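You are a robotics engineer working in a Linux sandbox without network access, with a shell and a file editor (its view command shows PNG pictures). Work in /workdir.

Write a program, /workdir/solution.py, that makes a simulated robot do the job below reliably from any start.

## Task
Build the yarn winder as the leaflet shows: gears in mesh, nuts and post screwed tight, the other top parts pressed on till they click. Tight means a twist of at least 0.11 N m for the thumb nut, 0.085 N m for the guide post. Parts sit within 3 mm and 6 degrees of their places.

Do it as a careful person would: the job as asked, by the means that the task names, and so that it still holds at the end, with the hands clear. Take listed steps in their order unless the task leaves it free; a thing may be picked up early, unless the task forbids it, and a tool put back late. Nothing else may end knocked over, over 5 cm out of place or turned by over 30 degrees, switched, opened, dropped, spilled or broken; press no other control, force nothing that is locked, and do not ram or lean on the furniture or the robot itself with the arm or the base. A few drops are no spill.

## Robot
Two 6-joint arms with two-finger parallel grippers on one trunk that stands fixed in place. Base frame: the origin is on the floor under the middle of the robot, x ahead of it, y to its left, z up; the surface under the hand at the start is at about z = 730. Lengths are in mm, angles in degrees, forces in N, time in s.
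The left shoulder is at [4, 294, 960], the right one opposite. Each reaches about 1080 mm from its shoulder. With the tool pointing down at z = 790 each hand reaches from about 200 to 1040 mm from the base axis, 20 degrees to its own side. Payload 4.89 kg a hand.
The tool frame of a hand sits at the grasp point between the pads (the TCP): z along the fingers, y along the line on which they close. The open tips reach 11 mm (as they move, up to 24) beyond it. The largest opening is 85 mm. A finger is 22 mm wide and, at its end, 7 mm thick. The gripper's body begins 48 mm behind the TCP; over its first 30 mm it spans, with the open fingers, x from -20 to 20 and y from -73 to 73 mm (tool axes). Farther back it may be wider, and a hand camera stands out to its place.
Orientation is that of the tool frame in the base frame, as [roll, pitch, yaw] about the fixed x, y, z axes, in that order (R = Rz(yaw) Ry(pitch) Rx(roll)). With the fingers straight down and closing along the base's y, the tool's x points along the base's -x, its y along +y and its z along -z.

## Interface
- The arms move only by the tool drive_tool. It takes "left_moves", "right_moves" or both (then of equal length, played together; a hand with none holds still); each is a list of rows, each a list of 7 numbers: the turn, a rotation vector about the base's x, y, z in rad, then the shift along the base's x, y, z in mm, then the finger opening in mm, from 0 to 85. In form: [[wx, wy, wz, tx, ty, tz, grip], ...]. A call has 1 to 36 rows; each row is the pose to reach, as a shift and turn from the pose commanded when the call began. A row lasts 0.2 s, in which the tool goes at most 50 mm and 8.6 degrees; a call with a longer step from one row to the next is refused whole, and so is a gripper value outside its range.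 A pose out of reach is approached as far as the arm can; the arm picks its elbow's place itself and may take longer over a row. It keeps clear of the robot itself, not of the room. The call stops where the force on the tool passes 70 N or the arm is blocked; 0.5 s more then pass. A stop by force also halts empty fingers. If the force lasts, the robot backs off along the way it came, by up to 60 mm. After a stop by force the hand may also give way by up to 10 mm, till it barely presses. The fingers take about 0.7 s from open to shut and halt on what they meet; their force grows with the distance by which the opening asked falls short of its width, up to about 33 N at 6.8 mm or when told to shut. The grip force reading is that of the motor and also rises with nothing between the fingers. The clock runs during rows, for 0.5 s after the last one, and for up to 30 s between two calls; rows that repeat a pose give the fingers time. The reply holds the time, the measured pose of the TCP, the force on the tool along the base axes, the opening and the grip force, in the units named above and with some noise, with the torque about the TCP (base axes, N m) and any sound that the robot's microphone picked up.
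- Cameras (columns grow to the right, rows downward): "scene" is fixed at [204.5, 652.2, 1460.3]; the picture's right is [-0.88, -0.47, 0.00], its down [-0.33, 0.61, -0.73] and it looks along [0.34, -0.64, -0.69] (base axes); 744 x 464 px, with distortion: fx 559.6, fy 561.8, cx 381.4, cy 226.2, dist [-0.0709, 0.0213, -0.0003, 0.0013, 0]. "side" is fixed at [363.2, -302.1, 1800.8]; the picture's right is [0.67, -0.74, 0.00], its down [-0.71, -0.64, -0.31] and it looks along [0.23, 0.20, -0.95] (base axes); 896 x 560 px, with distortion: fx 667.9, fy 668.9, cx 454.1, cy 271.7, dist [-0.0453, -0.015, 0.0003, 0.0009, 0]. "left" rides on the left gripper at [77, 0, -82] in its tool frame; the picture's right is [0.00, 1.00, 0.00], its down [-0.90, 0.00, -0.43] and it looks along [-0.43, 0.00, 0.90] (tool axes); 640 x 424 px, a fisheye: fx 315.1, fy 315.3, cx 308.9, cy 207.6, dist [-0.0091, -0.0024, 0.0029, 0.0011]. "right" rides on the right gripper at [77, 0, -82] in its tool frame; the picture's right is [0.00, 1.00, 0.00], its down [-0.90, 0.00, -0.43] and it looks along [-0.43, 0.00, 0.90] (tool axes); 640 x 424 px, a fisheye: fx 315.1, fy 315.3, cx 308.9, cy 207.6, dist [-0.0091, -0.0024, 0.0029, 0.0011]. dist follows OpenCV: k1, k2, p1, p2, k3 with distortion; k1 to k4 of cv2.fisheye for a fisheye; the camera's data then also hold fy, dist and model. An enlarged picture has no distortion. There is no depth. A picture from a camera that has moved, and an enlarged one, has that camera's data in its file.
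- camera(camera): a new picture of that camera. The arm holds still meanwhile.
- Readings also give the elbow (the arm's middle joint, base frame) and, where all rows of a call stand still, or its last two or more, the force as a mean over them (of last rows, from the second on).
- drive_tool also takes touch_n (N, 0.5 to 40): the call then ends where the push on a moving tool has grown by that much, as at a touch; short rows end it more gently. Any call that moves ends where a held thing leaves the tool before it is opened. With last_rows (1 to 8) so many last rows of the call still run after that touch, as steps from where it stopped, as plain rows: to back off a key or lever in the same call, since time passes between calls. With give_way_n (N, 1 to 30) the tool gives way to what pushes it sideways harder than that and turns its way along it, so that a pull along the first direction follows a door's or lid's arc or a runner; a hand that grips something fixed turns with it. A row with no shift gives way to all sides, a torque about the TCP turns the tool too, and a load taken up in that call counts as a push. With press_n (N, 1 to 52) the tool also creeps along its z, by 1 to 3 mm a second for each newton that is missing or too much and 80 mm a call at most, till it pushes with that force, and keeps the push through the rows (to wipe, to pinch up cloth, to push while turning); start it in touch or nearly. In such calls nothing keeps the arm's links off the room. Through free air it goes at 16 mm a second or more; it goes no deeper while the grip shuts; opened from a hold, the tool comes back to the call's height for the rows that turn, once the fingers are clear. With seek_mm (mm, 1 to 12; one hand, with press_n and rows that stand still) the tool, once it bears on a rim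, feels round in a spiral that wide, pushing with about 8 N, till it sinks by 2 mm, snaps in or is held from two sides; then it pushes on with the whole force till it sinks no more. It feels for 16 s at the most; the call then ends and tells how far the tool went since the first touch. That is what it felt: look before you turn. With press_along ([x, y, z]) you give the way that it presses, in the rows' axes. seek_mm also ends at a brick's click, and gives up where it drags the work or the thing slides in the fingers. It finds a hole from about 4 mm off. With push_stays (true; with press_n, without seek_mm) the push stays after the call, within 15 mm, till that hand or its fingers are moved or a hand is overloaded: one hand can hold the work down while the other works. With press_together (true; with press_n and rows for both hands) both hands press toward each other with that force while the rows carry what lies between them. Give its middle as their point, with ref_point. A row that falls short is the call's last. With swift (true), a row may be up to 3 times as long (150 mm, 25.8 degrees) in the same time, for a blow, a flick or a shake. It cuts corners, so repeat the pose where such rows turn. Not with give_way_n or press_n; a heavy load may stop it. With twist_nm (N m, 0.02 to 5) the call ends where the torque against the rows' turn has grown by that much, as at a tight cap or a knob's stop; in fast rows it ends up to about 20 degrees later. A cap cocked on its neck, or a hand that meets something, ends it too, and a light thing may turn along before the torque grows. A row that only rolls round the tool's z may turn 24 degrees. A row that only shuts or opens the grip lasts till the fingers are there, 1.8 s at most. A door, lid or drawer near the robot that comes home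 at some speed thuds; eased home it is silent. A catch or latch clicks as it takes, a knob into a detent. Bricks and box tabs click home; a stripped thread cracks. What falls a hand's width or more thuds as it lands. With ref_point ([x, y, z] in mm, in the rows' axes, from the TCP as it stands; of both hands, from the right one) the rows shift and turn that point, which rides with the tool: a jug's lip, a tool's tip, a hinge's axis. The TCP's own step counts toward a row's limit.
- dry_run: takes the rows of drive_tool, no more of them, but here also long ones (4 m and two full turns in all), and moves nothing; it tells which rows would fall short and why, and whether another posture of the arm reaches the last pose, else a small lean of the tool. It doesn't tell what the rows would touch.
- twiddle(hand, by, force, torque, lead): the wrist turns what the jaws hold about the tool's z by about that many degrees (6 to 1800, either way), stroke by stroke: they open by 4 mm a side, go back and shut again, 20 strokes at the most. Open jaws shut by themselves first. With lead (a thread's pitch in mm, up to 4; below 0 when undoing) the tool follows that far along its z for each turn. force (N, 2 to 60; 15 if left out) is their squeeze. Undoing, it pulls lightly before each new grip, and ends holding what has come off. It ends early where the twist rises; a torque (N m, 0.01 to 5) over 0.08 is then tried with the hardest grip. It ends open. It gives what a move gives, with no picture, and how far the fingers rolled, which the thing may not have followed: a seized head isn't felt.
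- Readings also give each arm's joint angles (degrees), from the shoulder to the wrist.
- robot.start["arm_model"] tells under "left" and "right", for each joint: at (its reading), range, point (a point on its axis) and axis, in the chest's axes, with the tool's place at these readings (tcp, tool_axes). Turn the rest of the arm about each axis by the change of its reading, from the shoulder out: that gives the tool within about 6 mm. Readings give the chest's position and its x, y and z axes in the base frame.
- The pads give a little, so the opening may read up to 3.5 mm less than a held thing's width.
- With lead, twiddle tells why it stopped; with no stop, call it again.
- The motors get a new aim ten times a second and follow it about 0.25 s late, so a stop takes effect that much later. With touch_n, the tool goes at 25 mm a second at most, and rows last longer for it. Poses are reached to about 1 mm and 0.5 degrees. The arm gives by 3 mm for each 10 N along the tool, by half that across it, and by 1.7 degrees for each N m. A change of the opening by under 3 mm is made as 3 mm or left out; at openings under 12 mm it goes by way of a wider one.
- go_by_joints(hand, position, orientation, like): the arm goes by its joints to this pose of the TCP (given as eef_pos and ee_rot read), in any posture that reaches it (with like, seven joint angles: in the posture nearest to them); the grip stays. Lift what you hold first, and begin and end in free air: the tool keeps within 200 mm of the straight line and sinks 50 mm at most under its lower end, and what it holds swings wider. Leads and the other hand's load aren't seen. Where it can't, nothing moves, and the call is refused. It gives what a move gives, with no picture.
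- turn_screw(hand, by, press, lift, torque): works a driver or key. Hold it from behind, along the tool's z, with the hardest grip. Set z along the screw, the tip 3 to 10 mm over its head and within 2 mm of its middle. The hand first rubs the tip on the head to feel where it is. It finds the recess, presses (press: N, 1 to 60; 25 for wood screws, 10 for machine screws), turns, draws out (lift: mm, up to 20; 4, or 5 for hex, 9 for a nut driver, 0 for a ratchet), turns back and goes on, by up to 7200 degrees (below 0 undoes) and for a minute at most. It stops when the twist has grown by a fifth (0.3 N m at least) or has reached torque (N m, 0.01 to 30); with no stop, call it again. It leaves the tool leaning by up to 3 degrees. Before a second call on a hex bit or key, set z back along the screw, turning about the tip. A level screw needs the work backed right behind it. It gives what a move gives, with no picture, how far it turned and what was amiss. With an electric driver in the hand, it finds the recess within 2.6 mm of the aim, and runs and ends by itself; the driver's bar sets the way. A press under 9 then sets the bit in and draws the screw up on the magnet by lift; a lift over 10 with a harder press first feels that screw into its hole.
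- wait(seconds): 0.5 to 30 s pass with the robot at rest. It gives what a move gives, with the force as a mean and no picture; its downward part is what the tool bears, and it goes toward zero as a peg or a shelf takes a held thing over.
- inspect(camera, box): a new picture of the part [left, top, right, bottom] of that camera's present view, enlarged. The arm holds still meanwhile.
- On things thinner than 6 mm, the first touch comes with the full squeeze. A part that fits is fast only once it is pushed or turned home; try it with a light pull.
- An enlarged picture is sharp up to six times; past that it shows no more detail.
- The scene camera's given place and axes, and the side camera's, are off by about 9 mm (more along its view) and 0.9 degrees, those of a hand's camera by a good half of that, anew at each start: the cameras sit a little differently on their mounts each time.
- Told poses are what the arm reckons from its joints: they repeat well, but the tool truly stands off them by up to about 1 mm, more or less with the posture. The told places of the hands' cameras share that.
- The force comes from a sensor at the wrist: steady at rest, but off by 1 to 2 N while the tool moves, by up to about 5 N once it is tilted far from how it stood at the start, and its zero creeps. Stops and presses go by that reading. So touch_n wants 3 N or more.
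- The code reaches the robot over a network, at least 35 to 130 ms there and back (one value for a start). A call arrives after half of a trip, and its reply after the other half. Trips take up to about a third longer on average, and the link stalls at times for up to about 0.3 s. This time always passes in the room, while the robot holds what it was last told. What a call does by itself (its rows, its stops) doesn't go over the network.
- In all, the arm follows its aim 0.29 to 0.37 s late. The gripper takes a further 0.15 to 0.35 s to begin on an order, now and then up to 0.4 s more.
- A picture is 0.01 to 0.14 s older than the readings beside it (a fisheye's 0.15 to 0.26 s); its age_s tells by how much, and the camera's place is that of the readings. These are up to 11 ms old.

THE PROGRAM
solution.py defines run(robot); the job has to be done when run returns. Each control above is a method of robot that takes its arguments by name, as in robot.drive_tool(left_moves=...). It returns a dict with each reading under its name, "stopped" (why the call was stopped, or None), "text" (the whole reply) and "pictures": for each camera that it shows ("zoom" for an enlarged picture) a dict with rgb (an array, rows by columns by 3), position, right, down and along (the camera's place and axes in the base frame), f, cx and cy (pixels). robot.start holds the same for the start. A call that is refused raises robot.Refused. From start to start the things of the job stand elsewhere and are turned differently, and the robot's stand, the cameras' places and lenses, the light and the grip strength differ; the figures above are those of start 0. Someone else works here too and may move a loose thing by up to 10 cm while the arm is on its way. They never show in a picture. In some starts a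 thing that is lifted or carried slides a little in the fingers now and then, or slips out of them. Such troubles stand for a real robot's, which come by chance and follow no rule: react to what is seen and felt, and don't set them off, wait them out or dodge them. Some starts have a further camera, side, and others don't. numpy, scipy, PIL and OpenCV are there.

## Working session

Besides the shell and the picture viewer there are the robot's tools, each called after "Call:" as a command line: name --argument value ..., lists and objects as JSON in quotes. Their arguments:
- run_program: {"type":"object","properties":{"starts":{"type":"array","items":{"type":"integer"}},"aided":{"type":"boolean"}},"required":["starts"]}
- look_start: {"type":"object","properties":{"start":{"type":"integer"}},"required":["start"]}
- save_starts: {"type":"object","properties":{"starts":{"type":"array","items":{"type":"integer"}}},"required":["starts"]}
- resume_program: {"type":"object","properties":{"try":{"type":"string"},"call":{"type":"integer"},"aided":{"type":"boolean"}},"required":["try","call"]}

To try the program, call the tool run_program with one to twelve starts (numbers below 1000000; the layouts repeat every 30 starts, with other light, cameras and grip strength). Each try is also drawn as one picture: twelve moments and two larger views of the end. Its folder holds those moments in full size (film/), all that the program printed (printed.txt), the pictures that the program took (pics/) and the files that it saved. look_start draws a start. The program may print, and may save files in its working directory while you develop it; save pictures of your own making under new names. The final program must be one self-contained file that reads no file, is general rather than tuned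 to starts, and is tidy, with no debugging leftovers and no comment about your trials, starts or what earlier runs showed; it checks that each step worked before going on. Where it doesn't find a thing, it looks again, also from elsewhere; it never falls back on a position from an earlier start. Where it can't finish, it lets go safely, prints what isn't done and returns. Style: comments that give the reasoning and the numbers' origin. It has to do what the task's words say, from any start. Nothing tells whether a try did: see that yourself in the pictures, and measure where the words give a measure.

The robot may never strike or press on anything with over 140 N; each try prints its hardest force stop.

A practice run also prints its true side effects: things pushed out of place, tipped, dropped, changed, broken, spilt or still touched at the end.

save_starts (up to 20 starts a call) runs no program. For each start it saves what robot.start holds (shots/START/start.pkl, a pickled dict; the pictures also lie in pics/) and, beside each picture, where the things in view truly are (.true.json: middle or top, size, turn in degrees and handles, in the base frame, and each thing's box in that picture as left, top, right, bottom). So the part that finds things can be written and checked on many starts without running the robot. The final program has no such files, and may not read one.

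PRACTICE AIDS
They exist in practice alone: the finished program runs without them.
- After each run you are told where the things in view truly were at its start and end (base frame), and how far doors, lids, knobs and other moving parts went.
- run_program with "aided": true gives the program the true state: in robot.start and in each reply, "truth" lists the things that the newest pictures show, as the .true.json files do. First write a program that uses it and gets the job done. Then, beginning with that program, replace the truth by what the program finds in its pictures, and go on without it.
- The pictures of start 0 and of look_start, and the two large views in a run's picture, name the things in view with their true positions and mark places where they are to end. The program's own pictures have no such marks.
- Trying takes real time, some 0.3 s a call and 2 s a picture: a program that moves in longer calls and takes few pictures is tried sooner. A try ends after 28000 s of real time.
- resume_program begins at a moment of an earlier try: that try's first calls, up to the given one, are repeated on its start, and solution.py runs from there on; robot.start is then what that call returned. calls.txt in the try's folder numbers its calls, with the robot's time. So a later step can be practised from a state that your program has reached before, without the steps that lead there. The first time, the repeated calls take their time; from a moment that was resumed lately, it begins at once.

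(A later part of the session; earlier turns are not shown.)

```bash
cd /workdir && cat dev/src/10_geom.py dev/src/20_shapes.py
```

```text
import itertools

import cv2
import numpy as np
from scipy.optimize import least_squares
from scipy.spatial.transform import Rotation

# ---------------------------------------------------------------------------------------------
# Geometry. Lengths are in mm, angles in degrees, and all is in the robot's base frame.
# ---------------------------------------------------------------------------------------------
X, Y, Z = np.eye(3)
DOWN = np.diag([-1.0, 1.0, -1.0])       # tool axes with the fingers straight down


def spin(vector):
    """Rotation matrix of a rotation vector in rad."""
    return cv2.Rodrigues(np.asarray(vector, float))[0]


def turn(axis, degrees):
    return spin(np.radians(degrees) * np.asarray(axis, float))


def unit(v):
    return v / np.maximum(np.linalg.norm(v, axis=-1, keepdims=True), 1e-9)


def heading(v):
    return float(np.degrees(np.arctan2(v[1], v[0])))


def bearing(degrees):
    return np.array([np.cos(np.radians(degrees)), np.sin(np.radians(degrees)), 0.0])


def wrap(degrees, period=360.0):
    return (degrees + period / 2) % period - period / 2


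def angle_between(a, b):
    return float(np.degrees(np.arctan2(np.linalg.norm(np.cross(a, b)), np.dot(a, b))))


def swing(a, b):
    """Rotation vector of the shortest turn from direction a to direction b."""
    return unit(np.cross(a, b)) * np.radians(angle_between(a, b))


class Pose:
    """A frame: its origin p and its axes as the columns of R."""

    def __init__(self, p, R=None):
        self.p = np.array(p, float)
        self.R = np.eye(3) if R is None else R

    def __matmul__(self, other):
        if isinstance(other, Pose):
            return Pose(self.p + self.R @ other.p, self.R @ other.R)
        return self.p + np.asarray(other, float) @ self.R.T

    def __add__(self, shift):
        return Pose(self.p + shift, self.R)

    def inv(self):
        return Pose(-self.p @ self.R, self.R.T)

    def turned(self, R, about=None):
        """This frame turned by R (base axes) about a point, by default its own origin."""
        about = self.p if about is None else about
        return Pose(about + R @ (self.p - about), R @ self.R)

    @property
    def axis(self):
        return self.R[:, 2]


# ---------------------------------------------------------------------------------------------
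# The hand
# ---------------------------------------------------------------------------------------------
# The camera's nominal frame in the tool frame (right, down, along), from the robot's data sheet.
CAMERA = Pose([77, 0, -82], turn(Y, -25.5) @ turn(Z, 90))


def fingertip(opening):
    """How far the tips reach beyond the TCP: they swing on 57 mm links, from 11 (open) to 24."""
    return np.sqrt(57 ** 2 - (opening / 2 - 6) ** 2) - 33.2


# ---------------------------------------------------------------------------------------------
# Shapes
# ---------------------------------------------------------------------------------------------
def circle(radius, height, spacing):
    a = np.linspace(0, 2 * np.pi, max(16, int(2 * np.pi * radius / spacing)), endpoint=False)
    out = np.stack([np.cos(a), np.sin(a), 0 * a], 1)
    return out * radius + height * Z, np.cross(Z, out)


def line(a, b, spacing):
    a, b = np.asarray(a, float), np.asarray(b, float)
    n = max(1, int(np.linalg.norm(b - a) / spacing))
    return a + (np.arange(n)[:, None] + 0.5) / n * (b - a), np.tile(unit(b - a), (n, 1))


def joined(curves):
    return np.vstack([c[0] for c in curves]), np.vstack([c[1] for c in curves])


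class Turned:
    """A solid of revolution about z, from z = 0 up; `profile` lists (radius, height) outside.

    `rims` are the circles that show as edges, `extra` any further curves."""

    def __init__(self, profile, rims, spacing=1.5, extra=()):
        self.radii, self.heights = np.array(profile, float).T
        self.height, self.radius = self.heights[-1], self.radii.max()
        self.middle = self.height / 2 * Z
        self.spacing = spacing
        self.fixed = joined([circle(r, h, spacing) for r, h in rims] + list(extra))

    def radius_at(self, height):
        return np.interp(height, self.heights + 1e-6 * np.arange(len(self.heights)), self.radii, 0, 0)

    def blocks(self, points, eye):
        """Whether the solid lies between each point and the eye (both in its own frame)."""
        path = points[:, None] + unit(eye - points)[:, None] * np.geomspace(0.4, 120, 36)[:, None]
        inside = np.hypot(path[..., 0], path[..., 1]) < self.radius_at(path[..., 2]) - 0.1
        return inside.any(1)

    def contour(self, eye):
        curves = [self.fixed]
        away, toward = np.hypot(eye[0], eye[1]), heading(eye)
        for r0, h0, r1, h1 in zip(self.radii, self.heights, self.radii[1:], self.heights[1:]):
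            if h1 - h0 >= self.spacing:
                # The two lines along which the eye's rays graze this cone.
                cosine = (r0 + (r1 - r0) * (eye[2] - h0) / (h1 - h0)) / max(away, 1e-6)
                for side in (-1, 1) if abs(cosine) < 1 else ():
                    out = bearing(toward + side * np.degrees(np.arccos(cosine)))
                    curves.append(line(r0 * out + h0 * Z, r1 * out + h1 * Z, self.spacing))
        points, tangents = joined(curves)
        seen = ~self.blocks(points, eye)
        return points[seen], tangents[seen]


class Gear(Turned):
    """A module-3 spur gear, 12 mm thick, with a tooth on its x axis and a hub on top."""

    def __init__(self, teeth, hub, rims, extra=()):
        self.teeth, pitch = teeth, 1.5 * teeth
        flank = np.array([[pitch - 4.5, 2.5, 12], [pitch - 0.1, 2.05, 12], [pitch + 2.3, 0.85, 12]])
        corners = np.vstack([flank * [1, -1, 1], flank[::-1]])
        outline = np.vstack([corners @ turn(Z, 360 * k / teeth).T for k in range(teeth)])
        edges = [line(a, b, 1.5) for a, b in zip(outline, np.roll(outline, -1, 0))]
        super().__init__([(pitch - 4.6, 0), (pitch - 4.6, 12)] + hub, rims, extra=edges + list(extra))
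        self.radius = pitch + 2.5

    def contour(self, eye):
        points, tangents = super().contour(eye)
        above = points[:, 2] > 11.9         # lower down the teeth break up the outline
        return points[above], tangents[above]


class Plate:
    """Edges that are all taken to be in view: the flat things that the parts lie beside."""

    def __init__(self, curves):
        self.fixed, self.middle = joined(curves), np.zeros(3)

    def contour(self, eye):
        return self.fixed


def moved(curve, pose):
    return pose @ curve[0], curve[1] @ pose.R.T


def polygon(corners, spacing):
    return [line(a, b, spacing) for a, b in zip(corners, np.roll(corners, -1, 0))]


class Kind:
    """A kind of part. Its frame has z along its bore, and z = 0 at the face that goes on first.

    grip: width of the jaws and height of the fingertips on it for a hold from above.
    side: width and height on it for a hold while it lies on its side.
    rest: tilt of its axis and height of its middle while it lies so.
    even: it is the same either way up."""

    def __init__(self, name, shape, colour, grip, side=None, rest=None, even=False):
        self.name, self.shape, self.colour = name, shape, colour
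        self.grip, self.side, self.rest, self.even = grip, side, rest, even
        self.height, self.radius = shape.height, shape.radius


# The kit's measures were taken from calibrated close-ups of the parts, to about 0.1 mm.
CRANK = np.array([30.5, 0, 0])          # the large gear's crank pin: 8 mm across, top at z = 30
RING = Pose([0, 0, 25.3], turn(Y, 90))  # the eye's ring; it is open along the eye's x axis
SPACER = Kind("spacer", Turned([(10.5, 0), (11, 0.5), (11, 9.5), (10.5, 10)],
                               [(11, 0.5), (11, 9.5), (4.3, 9.5), (4.85, 10), (4.3, 0.5)], 1.0),
              "white", (22, 2), (22, 5), (90, 11), even=True)
NUT = Kind("thumb nut", Turned([(11.8, 0), (11.8, 13)], [(11.8, 0), (11.6, 13), (3.3, 12.4), (3.9, 13),
                                                        (3.9, 0)], 1.0),
           "yellow", (24, 2), (24, 6.5), (90, 11.8), even=True)
SMALL = Kind("small gear", Gear(12, [(12.5, 12), (12.5, 39.4), (11.9, 40), (8.5, 40), (8.5, 48), (6.3, 50)],
                                [(12.5, 12), (12.5, 39.4), (8.5, 48), (6.3, 50), (4.3, 50)]),
             "blue", (25, 21), (25, 28), (107, 16.5))
MIDDLE = Kind("middle gear", Gear(18, [(13, 12), (13, 21.5), (12.5, 22)],
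                                  [(13, 12), (13, 21.5), (4.3, 21.5), (4.85, 22)]), "yellow", (26, 13.5))
LARGE = Kind("large gear", Gear(30, [(14, 12), (14, 21.5), (13.5, 22)],
                                [(14, 12), (14, 21.5), (4.3, 21.5), (4.85, 22)],
                                [moved(circle(r, h, 0.7), Pose(CRANK)) for r, h in ((2.6, 30), (4, 28.3))]),
             "red", (28, 13.5))
PLATTER = Kind("platter", Turned([(41, 0), (41, 4), (17.9, 4), (17.9, 14.4), (16.3, 16)],
                                 [(41, 0), (41, 4), (17.9, 4), (17.9, 14.4), (16.3, 16), (8.85, 16)], 2.0),
               "black", (35.8, 5.5))
POST = Kind("guide post", Turned([(10.5, 0), (11, 0.5), (11, 16), (9, 24), (9, 70.3), (8.3, 71), (4, 71),
                                  (4, 79), (2.4, 81)], [(11, 0.5), (11, 16), (8.9, 70.5), (2.4, 81)]),
            "tan", (18, 40), (18, 42), (92.1, 10.1))
SPOOL = Kind("tension spool", Turned([(11.4, 0), (12, 0.6), (12, 6), (8, 11), (8, 19), (12, 24), (12, 29.4),
                                      (11.4, 30)],
                                     [(12, 0.6), (12, 6), (8, 11), (8, 19), (12, 24), (12, 29.4), (3.4, 0),
                                      (3.4, 30)], 1.0),
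             "green", (24, 3), (24, 15), (90, 12), even=True)
EYE = Kind("guide eye", Turned([(8.5, 0), (9, 0.5), (9, 16.5), (7.5, 18), (0, 18), (0, 34.6)],
                               [(9, 0.5), (9, 12), (8.5, 17.3)], 1.0,
                               [moved(circle(r, 0, 1.0), RING) for r in (6.7, 9.3)]),
           "black", (18, 4), (18, 8), (98, 8.7))
HANDLE = Kind("crank handle", Turned([(8.5, 0), (9, 0.5), (9, 21.5), (11.6, 34), (11.6, 48), (7, 54)],
                                     [(9, 0.5), (9, 21.5), (7, 54)]),
              "tan", (23.2, 29), (23.2, 39), (85.6, 11.0))
CONE = Kind("winding cone", Turned([(24.5, 0), (25, 1), (17.7, 83), (19.6, 86), (19.6, 88.5), (18.3, 90)],
                                   [(25, 0.5), (18.5, 0), (19.2, 89.3)], 2.5),
            "white", (39.2, 61), (42, 50), (93.6, 22.3))
KINDS = [SPACER, NUT, SMALL, MIDDLE, LARGE, PLATTER, POST, SPOOL, EYE, HANDLE, CONE]

# The winder's base. Its frame lies on its top face amid the four screws, y along the row of axles.
BASE_THICK = 20.0
BASE_LOW, BASE_HIGH = np.array([-64.0, -122.0]), np.array([64.0, 175.0])
SCREWS = np.array([[x, y, 0] for x in (-53, 53) for y in (-111.55, 111.55)])
SCREW = Turned([(4.75, 0), (3.9, 1.2)], [(4.75, 0), (3.9, 1.2)], 0.6)
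PINS = {"large": np.array([0, -58.6, 43.5]), "middle": np.array([0, 14.35, 43.5]),      # their tips
        "small": np.array([0, 60.15, 77.8]), "stud": np.array([-30, 148.55, 12.8]),
        "pin": np.array([30, 148.55, 23.0])}
BASE = Plate(polygon(np.array([[-64, -122, 0], [64, -122, 0], [64, 175, 0], [-64, 175, 0]]), 4.0)
             + [moved(circle(4.75, 0, 1.2), Pose(s)) for s in SCREWS])

# The leaflet's stand: a board that leans back by 30 degrees, on a flat foot behind it. Its frame
# lies on the table at the middle of the board's lower edge.
BOARD_WIDE, BOARD_LONG, FOOT_DEEP = 420.0, 303.0, 193.0
BOARD = Pose([0, 0, 3], turn(Y, 30))
LEAFLET = Plate([moved(c, BOARD) for c in polygon(
    np.array([[0, -1, 0], [0, 1, 0], [0, 1, 1], [0, -1, 1]]) * [1, BOARD_WIDE / 2, BOARD_LONG], 5.0)])
```

```bash
cd /workdir && cat dev/src/30_vision.py dev/src/50_calib.py dev/collect.py dev/lib.py dev/build.sh
```

```text
# ---------------------------------------------------------------------------------------------
# Seeing: a known shape is placed so that its contour falls on the edges in a picture.
# ---------------------------------------------------------------------------------------------
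def log_colour(rgb):
    """Brightness, redness and blueness as logarithms, so that light and colour cast only add."""
    r, g, b = np.moveaxis(np.log(np.asarray(rgb, np.float32) + 12), -1, 0)
    return np.stack([(r + g + b) / 3, r - g, b - g], -1)


def sample(image, uv):
    flat = uv.reshape(len(uv), -1, 2).astype(np.float32)
    out = cv2.remap(image, flat[..., 0], flat[..., 1], cv2.INTER_LINEAR,
                    borderMode=cv2.BORDER_REPLICATE)
    return out.reshape(uv.shape[:-1] + image.shape[2:])


class View:
    """A picture of a hand's camera, with the tool's pose and opening when it was taken."""

    def __init__(self, picture, tool, mount, opening):
        self.pic, self.tool, self.opening = picture, tool, opening
        self.cam = tool @ mount
        self.fisheye = picture.get("model") == "fisheye"
        self.size = np.array(picture["rgb"].shape[1::-1])
        self.colour = log_colour(picture["rgb"])
        # Shadows change the brightness but hardly the hue, so hue counts double for edges.
        self.edges = self.colour * np.float32([1, 2, 2])

    def project(self, points):
        pic = self.pic
        local = (np.asarray(points, float) - self.cam.p) @ self.cam.R
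        xy, depth = local[..., :2], local[..., 2:]
        if self.fisheye:
            angle = np.arctan2(np.linalg.norm(xy, axis=-1, keepdims=True), depth)
            xy = unit(xy) * angle * np.polyval([*pic["dist"][::-1], 1], angle ** 2)
        else:
            xy = xy / np.maximum(depth, 1.0)
        return xy * [pic["f"], pic.get("fy", pic["f"])] + [pic["cx"], pic["cy"]]

    def ray(self, uv):
        pic = self.pic
        xy = (np.asarray(uv, float) - [pic["cx"], pic["cy"]]) / [pic["f"], pic.get("fy", pic["f"])]
        radius = np.linalg.norm(xy, axis=-1, keepdims=True)
        angle = np.arctan(radius)
        if self.fisheye:
            angle = radius / np.polyval([*pic["dist"][::-1], 1], radius ** 2)
        return np.concatenate([unit(xy) * np.sin(angle), np.cos(angle)], -1) @ self.cam.R.T

    def on_plane(self, uv, height):
        ray = self.ray(uv)
        return self.cam.p + ray * (height - self.cam.p[2]) / np.minimum(ray[..., 2:], -1e-3)

    def px_per_mm(self, point):
        side = unit(np.cross(point - self.cam.p, self.cam.R[:, 1]))
        return float(np.linalg.norm(self.project(point + side) - self.project(point)))

    def shows(self, points, margin=1.0):
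        """Which points are inside the picture and not behind the hand's own fingers."""
        uv = self.project(points)
        ok = ((uv > 3) & (uv < self.size - 4)).all(-1)
        local, eye = self.tool.inv() @ points, (self.tool.inv() @ self.cam).p
        ray = local - eye
        ok &= unit(ray) @ CAMERA.axis > 0.5         # the lens's image circle ends at about 60 deg
        tip, half = fingertip(self.opening) + margin, self.opening / 2
        with np.errstate(divide="ignore", invalid="ignore"):
            for side in (-1, 1):
                for reach, thick, end in ((11, 13, tip), (20, 38, tip - 38)):     # pad, linkage
                    low = [-reach - margin, side * (half - margin), -100]
                    high = [reach + margin, side * (half + thick + margin), end]
                    a, b = (low - eye) / ray, (high - eye) / ray
                    enter, leave = np.minimum(a, b).max(-1), np.maximum(a, b).min(-1)
                    ok &= ~((enter < leave) & (enter < 1) & (leave > 0))
        return ok

    def contour(self, shape, pose, hidden=None):
        """The shape's visible contour: its own points, their pixels and the normals there."""
        points, tangents = shape.contour(pose.inv() @ self.cam.p)
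        world = pose @ points
        keep = self.shows(world)
        if hidden is not None:
            keep &= ~hidden(world, self.cam.p)
        uv = self.project(world[keep])
        along = unit(self.project(world[keep] + 0.05 * tangents[keep] @ pose.R.T) - uv)
        return points[keep], uv, along[:, ::-1] * [1, -1]


EDGE = 0.03         # a step in log colour per pixel that counts as half an edge; grain is far less


def search(view, shape, poses, reach, grain=1.0, hidden=None):
    """Slide each pose up to `reach` over its level plane; gives (score, pose), best first.

    `grain` is the pixel size in mm to which the picture is reduced for this."""
    scale = view.px_per_mm(poses[0].p)
    shrink = min(1.0, 1 / (scale * grain))
    image = cv2.resize(view.edges, None, fx=shrink, fy=shrink, interpolation=cv2.INTER_AREA)
    image = cv2.GaussianBlur(image, (0, 0), 0.7)
    n = int(np.ceil(reach * scale * shrink))
    outlines = [view.contour(shape, pose, hidden)[1:] for pose in poses]
    pixels = [np.rint((uv + 0.5) * shrink - 0.5).astype(int) for uv, _ in outlines]
    if min(len(px) for px in pixels) < 12:
        return [(0.0, poses[0])]
    low, high = np.vstack(pixels).min(0) - n, np.vstack(pixels).max(0) + n + 1
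    image = np.pad(image, ((n + 2, n + 2), (n + 2, n + 2), (0, 0)), "edge")
    gy, gx = np.gradient(image[low[1] + n + 2:high[1] + n + 2, low[0] + n + 2:high[0] + n + 2],
                         axis=(0, 1))
    across = np.array([np.linalg.norm(gx * np.cos(a) + gy * np.sin(a), axis=-1)
                       for a in np.arange(12) * np.pi / 12])
    # An edge counts for the direction that it has, and not for the one across it.
    maps = np.maximum(across - np.roll(across, 6, 0), 0) / (across.max(0) + 2 * EDGE)
    found = []
    for pose, px, (_, normal) in zip(poses, pixels, outlines):
        kinds = np.rint(np.arctan2(normal[:, 1], normal[:, 0]) * 12 / np.pi).astype(int) % 12
        total = sum(maps[k, v - n:v + n + 1, u - n:u + n + 1] for k, (u, v) in zip(kinds, px - low))
        dv, du = np.unravel_index(total.argmax(), total.shape)
        middle = pose @ shape.middle
        moved = view.on_plane(view.project(middle) + np.array([du - n, dv - n]) / shrink, middle[2])
        found.append((float(total.max()) / len(px), pose + (moved - middle)))
    return sorted(found, key=lambda item: -item[0])


def refine(view, shape, pose, freedom, reach=1.5, hidden=None):
    """Least-squares fit of a nearly right pose; gives it and the share of contour that has edges.

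    Each row of `freedom` is a motion (shift in mm, turn in rad about the shape's middle) by
    which the pose is uncertain."""
    freedom = np.asarray(freedom, float)
    start, middle = pose, pose @ shape.middle

    def posed(amounts):
        motion = amounts @ freedom
        return start.turned(spin(motion[3:]), middle) + motion[:3]

    scale = view.px_per_mm(middle)
    image = cv2.GaussianBlur(view.edges, (0, 0), 0.8)
    amounts, support = np.zeros(len(freedom)), 0.0
    finest = max(1.0, 0.15 * scale)
    for width in np.geomspace(max(reach * scale, 1.5 * finest), finest, 6):
        pose = posed(amounts)
        points, uv, normal = view.contour(shape, pose, hidden)
        if len(points) < 12:
            return start, 0.0
        steps = np.arange(-np.ceil(2 * width) - 2, np.ceil(2 * width) + 2.1, 0.5)
        along = normal[:, None, None, ::-1] * [1, -1] * np.linspace(-2, 2, 5)[:, None]
        strip = sample(image, uv[:, None, None] + normal[:, None, None] * steps[:, None, None] + along)
        strip = strip.mean(2)
        slope = np.linalg.norm(strip[:, 2:] - strip[:, :-2], axis=-1)
        before, here, after = slope[:, :-2], slope[:, 1:-1], slope[:, 2:]
        offset = steps[2:-2] + 0.25 * (before - after) / np.minimum(before - 2 * here + after, -1e-6)
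        # Every edge near a contour point pulls on it, by its strength and nearness.
        strength = ((here > before) & (here >= after)) * here ** 2 / (here ** 2 + EDGE ** 2)
        rates = np.stack([((view.project(posed(amounts + 0.01 * e) @ points) - uv) * normal).sum(1)
                          for e in np.eye(len(freedom))], 1) * 100
        change = np.zeros(len(freedom))
        for _ in range(8):
            near = np.exp(-np.minimum(((offset - (rates @ change)[:, None]) / width) ** 2, 50))
            weight = strength * near
            pull = (weight * np.where(strength > 0, offset, 0)).sum(1)
            change = np.linalg.solve(rates.T @ (rates * weight.sum(1)[:, None]) + 4 * np.eye(len(change)),
                                     rates.T @ pull - 4 * amounts)
        amounts = amounts + change
        support = float(weight.max(1).mean())
    return posed(amounts), support


def motions(shifts=(), turns=()):
    """Rows for refine: shifts as vectors in mm, turns as vectors in degrees."""
    return [[*s, 0, 0, 0] for s in shifts] + [[0, 0, 0, *np.radians(t)] for t in turns]


# ---------------------------------------------------------------------------------------------
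# The base, and the calibration of a hand's camera on it
# ---------------------------------------------------------------------------------------------
TABLE = 730.0       # about; each arm measures it by the base


def top_view(view, height, reach=420, grain=2.0):
    """The picture laid onto a level plane: its points, their colours, and which ones it shows."""
    steps = np.arange(-reach, reach, grain)
    centre = view.cam.p + 100 * unit(view.cam.axis * [1, 1, 0])
    x, y = np.meshgrid(centre[0] + steps, centre[1] + steps, indexing="ij")
    points = np.stack([x, y, np.full_like(x, height)], -1)
    seen = view.shows(points.reshape(-1, 3), 4).reshape(x.shape)
    return points, sample(view.colour, view.project(points)), seen


def table_colour(colour):
    """The table is the one wide green thing: take the middle of the greener half of a view."""
    green = -colour[:, 1] - colour[:, 2]
    calm = np.abs(colour[:, 1] - colour[:, 2]) < 0.3
    return np.median(colour[calm & (green >= np.percentile(green[calm], 50))], axis=0)


def find_base(view):
    """The base's pose from one whole picture, or None: a brown oblong with its four screws."""
    points, colour, seen = top_view(view, TABLE + BASE_THICK)
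    hue = colour - table_colour(colour[seen])
    brown = seen & (hue[..., 1] > 0.2) & (hue[..., 1] < 0.9) & (hue[..., 0] < -0.2) & (hue[..., 2] > -0.4)
    brown = cv2.morphologyEx(brown.astype(np.uint8), cv2.MORPH_CLOSE, np.ones((3, 3)))
    cover = cv2.blur(cv2.morphologyEx(brown, cv2.MORPH_OPEN, np.ones((9, 9))).astype(np.float32), (151, 67))
    if cover.max() < 0.5:
        return None
    middle = points[cover > cover.max() - 0.02].mean(0)
    offset = np.r_[(BASE_LOW + BASE_HIGH) / 2, 0]
    poses = [Pose(middle - turn(Z, yaw) @ offset, turn(Z, yaw)) for yaw in np.arange(-12, 12.1, 1.0)]
    score, pose = search(view, BASE, poses, 30, 2.0)[0]
    return pose if score > 0.2 else None


def solve_mount(views, base, mount):
    """The camera's true mount and the base's pose that best explain the screws in all views.

    Gives them with the scatter that is left, in mm, and the number of screws that were used."""
    def unpack(v):
        return CAMERA @ Pose(v[:3], spin(v[3:6])), Pose(v[6:9], spin(v[9] * Z))

    def misses(v):
        mount, base = unpack(v)
        out = []
        for view, screws, pixels, scale in sightings:
            view.cam = view.tool @ mount
            out.append((view.project(base @ screws) - pixels).ravel() / scale)
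        # The data sheet's spread for the mount, 5 mm and half a degree, keeps it in bounds.
        return np.concatenate(out + [v[:3] * 0.2 / 5, v[3:6] * 0.2 / 0.01])

    shift = CAMERA.inv() @ mount
    values = np.r_[shift.p, Rotation.from_matrix(shift.R).as_rotvec(), base.p, np.radians(heading(base.R[:, 0]))]
    for rough in (True, False):
        mount, base = unpack(values)
        sightings = []
        for view in views:
            view.cam = view.tool @ mount
            guess = base
            if rough:
                guess = search(view, BASE, [Pose(base.p, turn(Z, a) @ base.R) for a in (-1, 0, 1)], 25, 1.5)[0][1]
            found = []
            for screw in SCREWS[view.shows(guess @ SCREWS, 6)]:
                pose = search(view, SCREW, [Pose(guess @ screw)], 6 if rough else 2, 0.6)[0][1]
                pose, support = refine(view, SCREW, pose, motions([5 * X, 5 * Y]), 0.6)
                if support > 0.3:
                    found.append((screw, view.project(pose.p)))
            if found:
                sightings.append((view, *map(np.array, zip(*found)), view.px_per_mm(base.p)))
        if not sightings:
            return mount, base, np.inf, 0
        fit = least_squares(misses, values, x_scale=[1, 1, 1, 0.01, 0.01, 0.01, 1, 1, 1, 0.01],
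                            loss="cauchy", f_scale=1.0 if rough else 0.3)
        values = fit.x
    left = np.abs(fit.fun[:-6])
    return (*unpack(values), float(1.48 * np.median(left)), int((left < 0.8).sum() // 2))


# Yaw, pitch and distance of the calibrating views: turns about two axes, and near and far.
CALIBRATION = [(0, 20, 380), (0, 0, 255), (80, 18, 300), (110, 0, 280), (0, -18, 290), (-110, 0, 280),
               (-80, 18, 300)]


import pickle
def run(robot):
    arms=[Arm(robot,"left"),Arm(robot,"right")]; out=[]
    def keep(tag,arm,v): out.append((tag,arm.name,v.pic,v.tool.p,v.tool.R,v.opening)); return v
    L,R=arms
    R.move(Pose([400,-380,1080],DOWN))
    base=find_base(keep("first",L,L.look()))
    print("base",base.p.round(1),heading(base.R[:,0]))
    for A in arms:
        c=base@[-15,10,0]
        views=[]
        for yaw,pitch,d in CALIBRATION:
            goal=aimed(c,d,yaw,pitch)
            if posture(A.side,goal) is None: print("skip",A.name,yaw,pitch); continue
            A.move(goal,settle=2)
            views.append(keep("cal",A,A.look(c,175)))
        A.mount,A.base,sc,n=solve_mount(views,base,A.mount)
        m=CAMERA.inv()@A.mount
        print(A.name,m.p.round(2),np.degrees(Rotation.from_matrix(m.R).as_rotvec()).round(2),A.base.p.round(2),round(heading(A.base.R[:,0]),2),round(sc,3),n)
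        out.append(("mount",A.name,A.mount.p,A.mount.R,A.base.p,A.base.R))
        s=A.side; b=A.base.p
        for x,y,yaw in [(-190,30*s,0),(-190,290*s,0),(60,320*s,0),(60,40*s,0)]:
            goal=Pose([b[0]+x,b[1]+y+20,1040],turn(Z,yaw)@turn(Y,15 if x<0 else 0)@DOWN)
            if posture(A.side,goal) is None: print("skip survey",A.name,x,y); continue
            A.move(goal,settle=2); keep("survey",A,A.look())
        A.move(Pose([400,430*s if s>0 else -380,1080],DOWN))
    pickle.dump(out,open("data.pkl","wb"))
import glob,pickle,sys,json
for _f in sorted(glob.glob('/workdir/dev/src/[0-8]*.py')): exec(compile(open(_f).read(),_f,'exec'))
def tool_of(pic,p):
    u,s,v=np.linalg.svd(np.stack([pic['right'],pic['down'],pic['along']],1))
    return Pose(p,u@v@CAMERA.R.T)
def draw(view,shape,pose,im=None,col=(255,0,255),hidden=None):
    im=view.pic['rgb'].copy() if im is None else im
    for u,v in view.contour(shape,pose,hidden)[1]: cv2.circle(im,(int(round(u*8)),int(round(v*8))),6,col,-1,cv2.LINE_AA,3)
    return im
def sheet(ims,f,w=4,sz=None):
    if sz: ims=[cv2.resize(i,sz,interpolation=cv2.INTER_AREA) for i in ims]
    while len(ims)%w: ims.append(ims[0]*0)
    cv2.imwrite(f,np.vstack([np.hstack(ims[i:i+w]) for i in range(0,len(ims),w)])[...,::-1])
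#!/bin/bash
# usage: build.sh [extra files]
cd /workdir; cat dev/src/[0-8]*.py "$@" > solution.py; python3 -m py_compile solution.py
```

```bash
cd /workdir && cat dev/src/40_arm.py
```

```text
# ---------------------------------------------------------------------------------------------
# Reach and clearance
# ---------------------------------------------------------------------------------------------
# Link lengths as robot.start["arm_model"] gives them; the left arm mirrors the right one.
SHOULDER, UPPER_ARM, FOREARM, OFFSET, WRIST, HAND = np.array([60.0, 420, 960]), 425, 392, 134, 100, 242


def posture(side, tool):
    """Roll of the last joint, and balls (x, y, z, radius) that cover the arm, for a tool pose.

    None where a joint would be near its limit or the arm near a stretched or flat posture."""
    origin = SHOULDER * [1, side, 1]
    wrist = tool.p - HAND * tool.axis - origin
    if np.hypot(*wrist[:2]) < 200:
        return None
    out = bearing(heading(wrist) + side * np.degrees(np.arcsin(OFFSET / np.hypot(*wrist[:2]))))
    across = np.array([-out[1], out[0], 0])
    link = unit(np.cross(tool.axis, across))
    knuckle = wrist - WRIST * link
    r, h = knuckle @ out, knuckle[2]
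    bend = np.arccos(np.clip((r * r + h * h - UPPER_ARM ** 2 - FOREARM ** 2) / (2 * UPPER_ARM * FOREARM), -1, 1))
    lift = np.arctan2(r, h) - np.arctan2(FOREARM * np.sin(bend), UPPER_ARM + FOREARM * np.cos(bend))
    roll = np.degrees(np.arctan2(np.cross(link, tool.R[:, 0]) @ tool.axis, -link @ tool.R[:, 0]))
    if not 14 < np.degrees(bend) < 152 or abs(tool.axis @ across) > 0.9 or abs(roll) > 168:
        return None
    elbow = UPPER_ARM * (np.sin(lift) * out + np.cos(lift) * Z)
    end = r * out + h * Z
    links = [(wrist + 60 * tool.axis, wrist - 20 * tool.axis, 42, 3), (wrist, knuckle - 20 * link, 43, 4),
             (knuckle, end + side * 15 * across, 46, 5), (end, elbow, 48, 9), (elbow, elbow, 70, 1)]
    return roll, np.vstack([np.c_[origin + np.linspace(a, b, n), np.full(n, radius)]
                            for a, b, radius, n in links])


def hand_balls(opening):
    """Balls that cover the gripper and its camera, in the tool frame; the tips as bare points."""
    tip, half = fingertip(opening), opening / 2
    balls = []
    for side in (-1, 1):
        for x in (-11, -5.5, 0, 5.5, 11):
            for back, thick in ((0, 7), (6, 13), (14, 13), (22, 13), (30, 13), (38, 13)):
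                balls += [(x, side * (half + out), tip - back, 0) for out in (0, thick)]
        # The linkage: from the finger's root out to its knee, and on to the knuckle by the palm.
        root, knee = np.array([half + 8, tip - 42]), np.array([half + 25, tip - 48])
        knuckle = np.array([55 + half / 5, -64 - half / 2])
        for y, z in np.vstack([np.linspace(root, knee, 3), np.linspace(knee, knuckle, 6)[1:]]):
            balls += [(x, side * y, z, 8) for x in (-10, 10)]
        balls += [(0, side * 10, -66, 20), (0, side * 22, -82, 22)]
    balls += [(0, 0, z, 40) for z in (-120, -145, -170)]
    balls += [(-43, 0, -102, 27), (52, 0, -114, 13), (81, 0, -100, 23)]
    return np.array(balls, float)


def part_balls(kind):
    """Points on a part's surface, in its own frame."""
    shape = kind.shape
    heights = np.linspace(0.01, kind.height - 0.01, 2 + int(kind.height / 12))
    radii = np.maximum(shape.radius_at(heights), 9)
    radii[heights <= 12] = kind.radius if isinstance(shape, Gear) else radii[heights <= 12]
    points = np.vstack([circle(r, h, 9)[0] for r, h in zip(radii, heights)])
    return np.c_[points, np.zeros(len(points))]


def placed(pose, balls):
    return np.c_[pose @ balls[:, :3], balls[:, 3]]


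def block(pose, low, high, rounded=0.0):
    """An obstacle: the box from low to high in the frame `pose`, its upright edges rounded."""
    low, high = np.array(low, float), np.array(high, float)
    return np.r_[pose @ ((low + high) / 2), pose.R.ravel(), (high - low) / 2, rounded]


def column(pose, radius, low, high):
    return block(pose, [-radius, -radius, low], [radius, radius, high], radius)


def clearance(balls, blocks):
    """The least distance between any ball and any block."""
    if not len(blocks):
        return np.inf
    blocks = np.asarray(blocks)
    local = np.einsum("kbi,kij->kbj", balls[:, :3] - blocks[:, None, :3], blocks[:, 3:12].reshape(-1, 3, 3))
    over = np.abs(local) - blocks[:, None, 12:15]
    rounded = blocks[:, 15:]
    x, y, z = over[..., 0] + rounded, over[..., 1] + rounded, over[..., 2]
    flat = np.hypot(np.maximum(x, 0), np.maximum(y, 0)) + np.minimum(np.maximum(x, y), 0) - rounded
    gap = np.hypot(np.maximum(flat, 0), np.maximum(z, 0)) + np.minimum(np.maximum(flat, z), 0)
    return float((gap - balls[:, 3]).min())


def lean_and_yaw(R):
    lean = swing(-Z, R[:, 2])
    return lean, heading((spin(-lean) @ R @ DOWN)[:, 0])


def glide(side, start, end, shift, degrees):
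    """Poses on the straight way between two, at most so far apart, without the first.

    The wrist can't turn endlessly, so the yaw goes the way round that its last joint allows."""
    (lean0, yaw0), (lean1, yaw1) = lean_and_yaw(start.R), lean_and_yaw(end.R)
    yaw = wrap(yaw1 - yaw0)
    ends = posture(side, start), posture(side, end)
    if all(ends):
        yaw += 360 * round((ends[1][0] - ends[0][0] - yaw) / 360)
    n = int(np.ceil(max(1, np.linalg.norm(end.p - start.p) / shift,
                        (abs(yaw) + np.degrees(np.linalg.norm(lean1 - lean0))) / degrees)))
    return [Pose(start.p + t * (end.p - start.p),
                 spin(lean0 + t * (lean1 - lean0)) @ turn(Z, yaw0 + t * yaw) @ DOWN)
            for t in np.arange(1, n + 1) / n]


# ---------------------------------------------------------------------------------------------
# An arm
# ---------------------------------------------------------------------------------------------
class Setback(Exception):
    """A step went wrong in a way that another attempt may mend."""


class Arm:
    def __init__(self, robot, name):
        self.robot, self.name, self.side = robot, name, 1 if name == "left" else -1
        self.mount = CAMERA         # where its camera truly sits, once calibrated
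        self.base = None            # the winder's base as this arm reckons it
        self.asked = 85.0           # the opening last asked for
        self.held = None            # the Thing in its jaws, and
        self.hold = None            # that thing's pose in the tool frame
        self.read(robot.start)

    def read(self, reply):
        self.reply = reply
        angles = reply[self.name + "_ee_rot"]
        self.tool = Pose(reply[self.name + "_eef_pos"],
                         Rotation.from_euler("xyz", angles, degrees=True).as_matrix())
        self.opening = float(np.clip(reply[self.name + "_gripper_width"], 0, 85))
        return reply

    def drive(self, poses, **options):
        """One call through these poses, which count from where the tool is measured to be."""
        rows = [[*Rotation.from_matrix(pose.R @ self.tool.R.T).as_rotvec(), *(pose.p - self.tool.p),
                 self.asked] for pose in poses]
        rows = {self.name + "_moves": np.round(rows, 5).tolist()}
        return self.read(self.robot.drive_tool(**rows, **options))

    def move(self, *goals, step=45.0, settle=1, **options):
        """Go through the goals on straight lines; gives why it was stopped, or None."""
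        poses = []
        for start, end in zip((self.tool, *goals), goals):
            poses += glide(self.side, start, end, step, 8.0)
        poses += poses[-1:] * settle
        # A call's turn must stay under half a circle to be written as one rotation vector.
        for first in range(0, len(poses), 20):
            if self.drive(poses[first:first + 20], **options)["stopped"]:
                break
        return self.reply["stopped"]

    def jaws(self, opening):
        self.asked = float(np.clip(opening, 0, 85))
        return self.drive([self.tool] * 2)

    def look(self, point=None, radius=None):
        """A whole picture, or one enlarged round a point so that it shows that radius."""
        if point is None:
            picture = self.robot.camera(camera=self.name)["pictures"][self.name]
        else:
            lens = View(self.robot.start["pictures"][self.name], self.tool, self.mount, self.opening)
            half = np.clip(radius * lens.px_per_mm(point), 40, lens.size[1] / 2 - 1)
            centre = np.clip(lens.project(point), half, lens.size - 1 - half)
            box = [int(v) for v in (*(centre - half), *(centre + half))]
            picture = self.robot.inspect(camera=self.name, box=box)["pictures"]["zoom"]
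        # The picture's axes come with more digits than the tool's angles do.
        axes = Rotation.from_matrix(np.column_stack([picture[k] for k in ("right", "down", "along")]))
        return View(picture, Pose(self.tool.p, axes.as_matrix() @ CAMERA.R.T), self.mount, self.opening)


def aimed(point, distance, yaw, pitch=0.0):
    """The tool pose from which the camera has this point in the middle of its picture.

    At pitch 0 the fingers point down; at 25.5 degrees the camera does."""
    R = turn(Z, yaw) @ turn(Y, pitch) @ DOWN
    return Pose(point - R @ (CAMERA.p + distance * CAMERA.axis), R)
```

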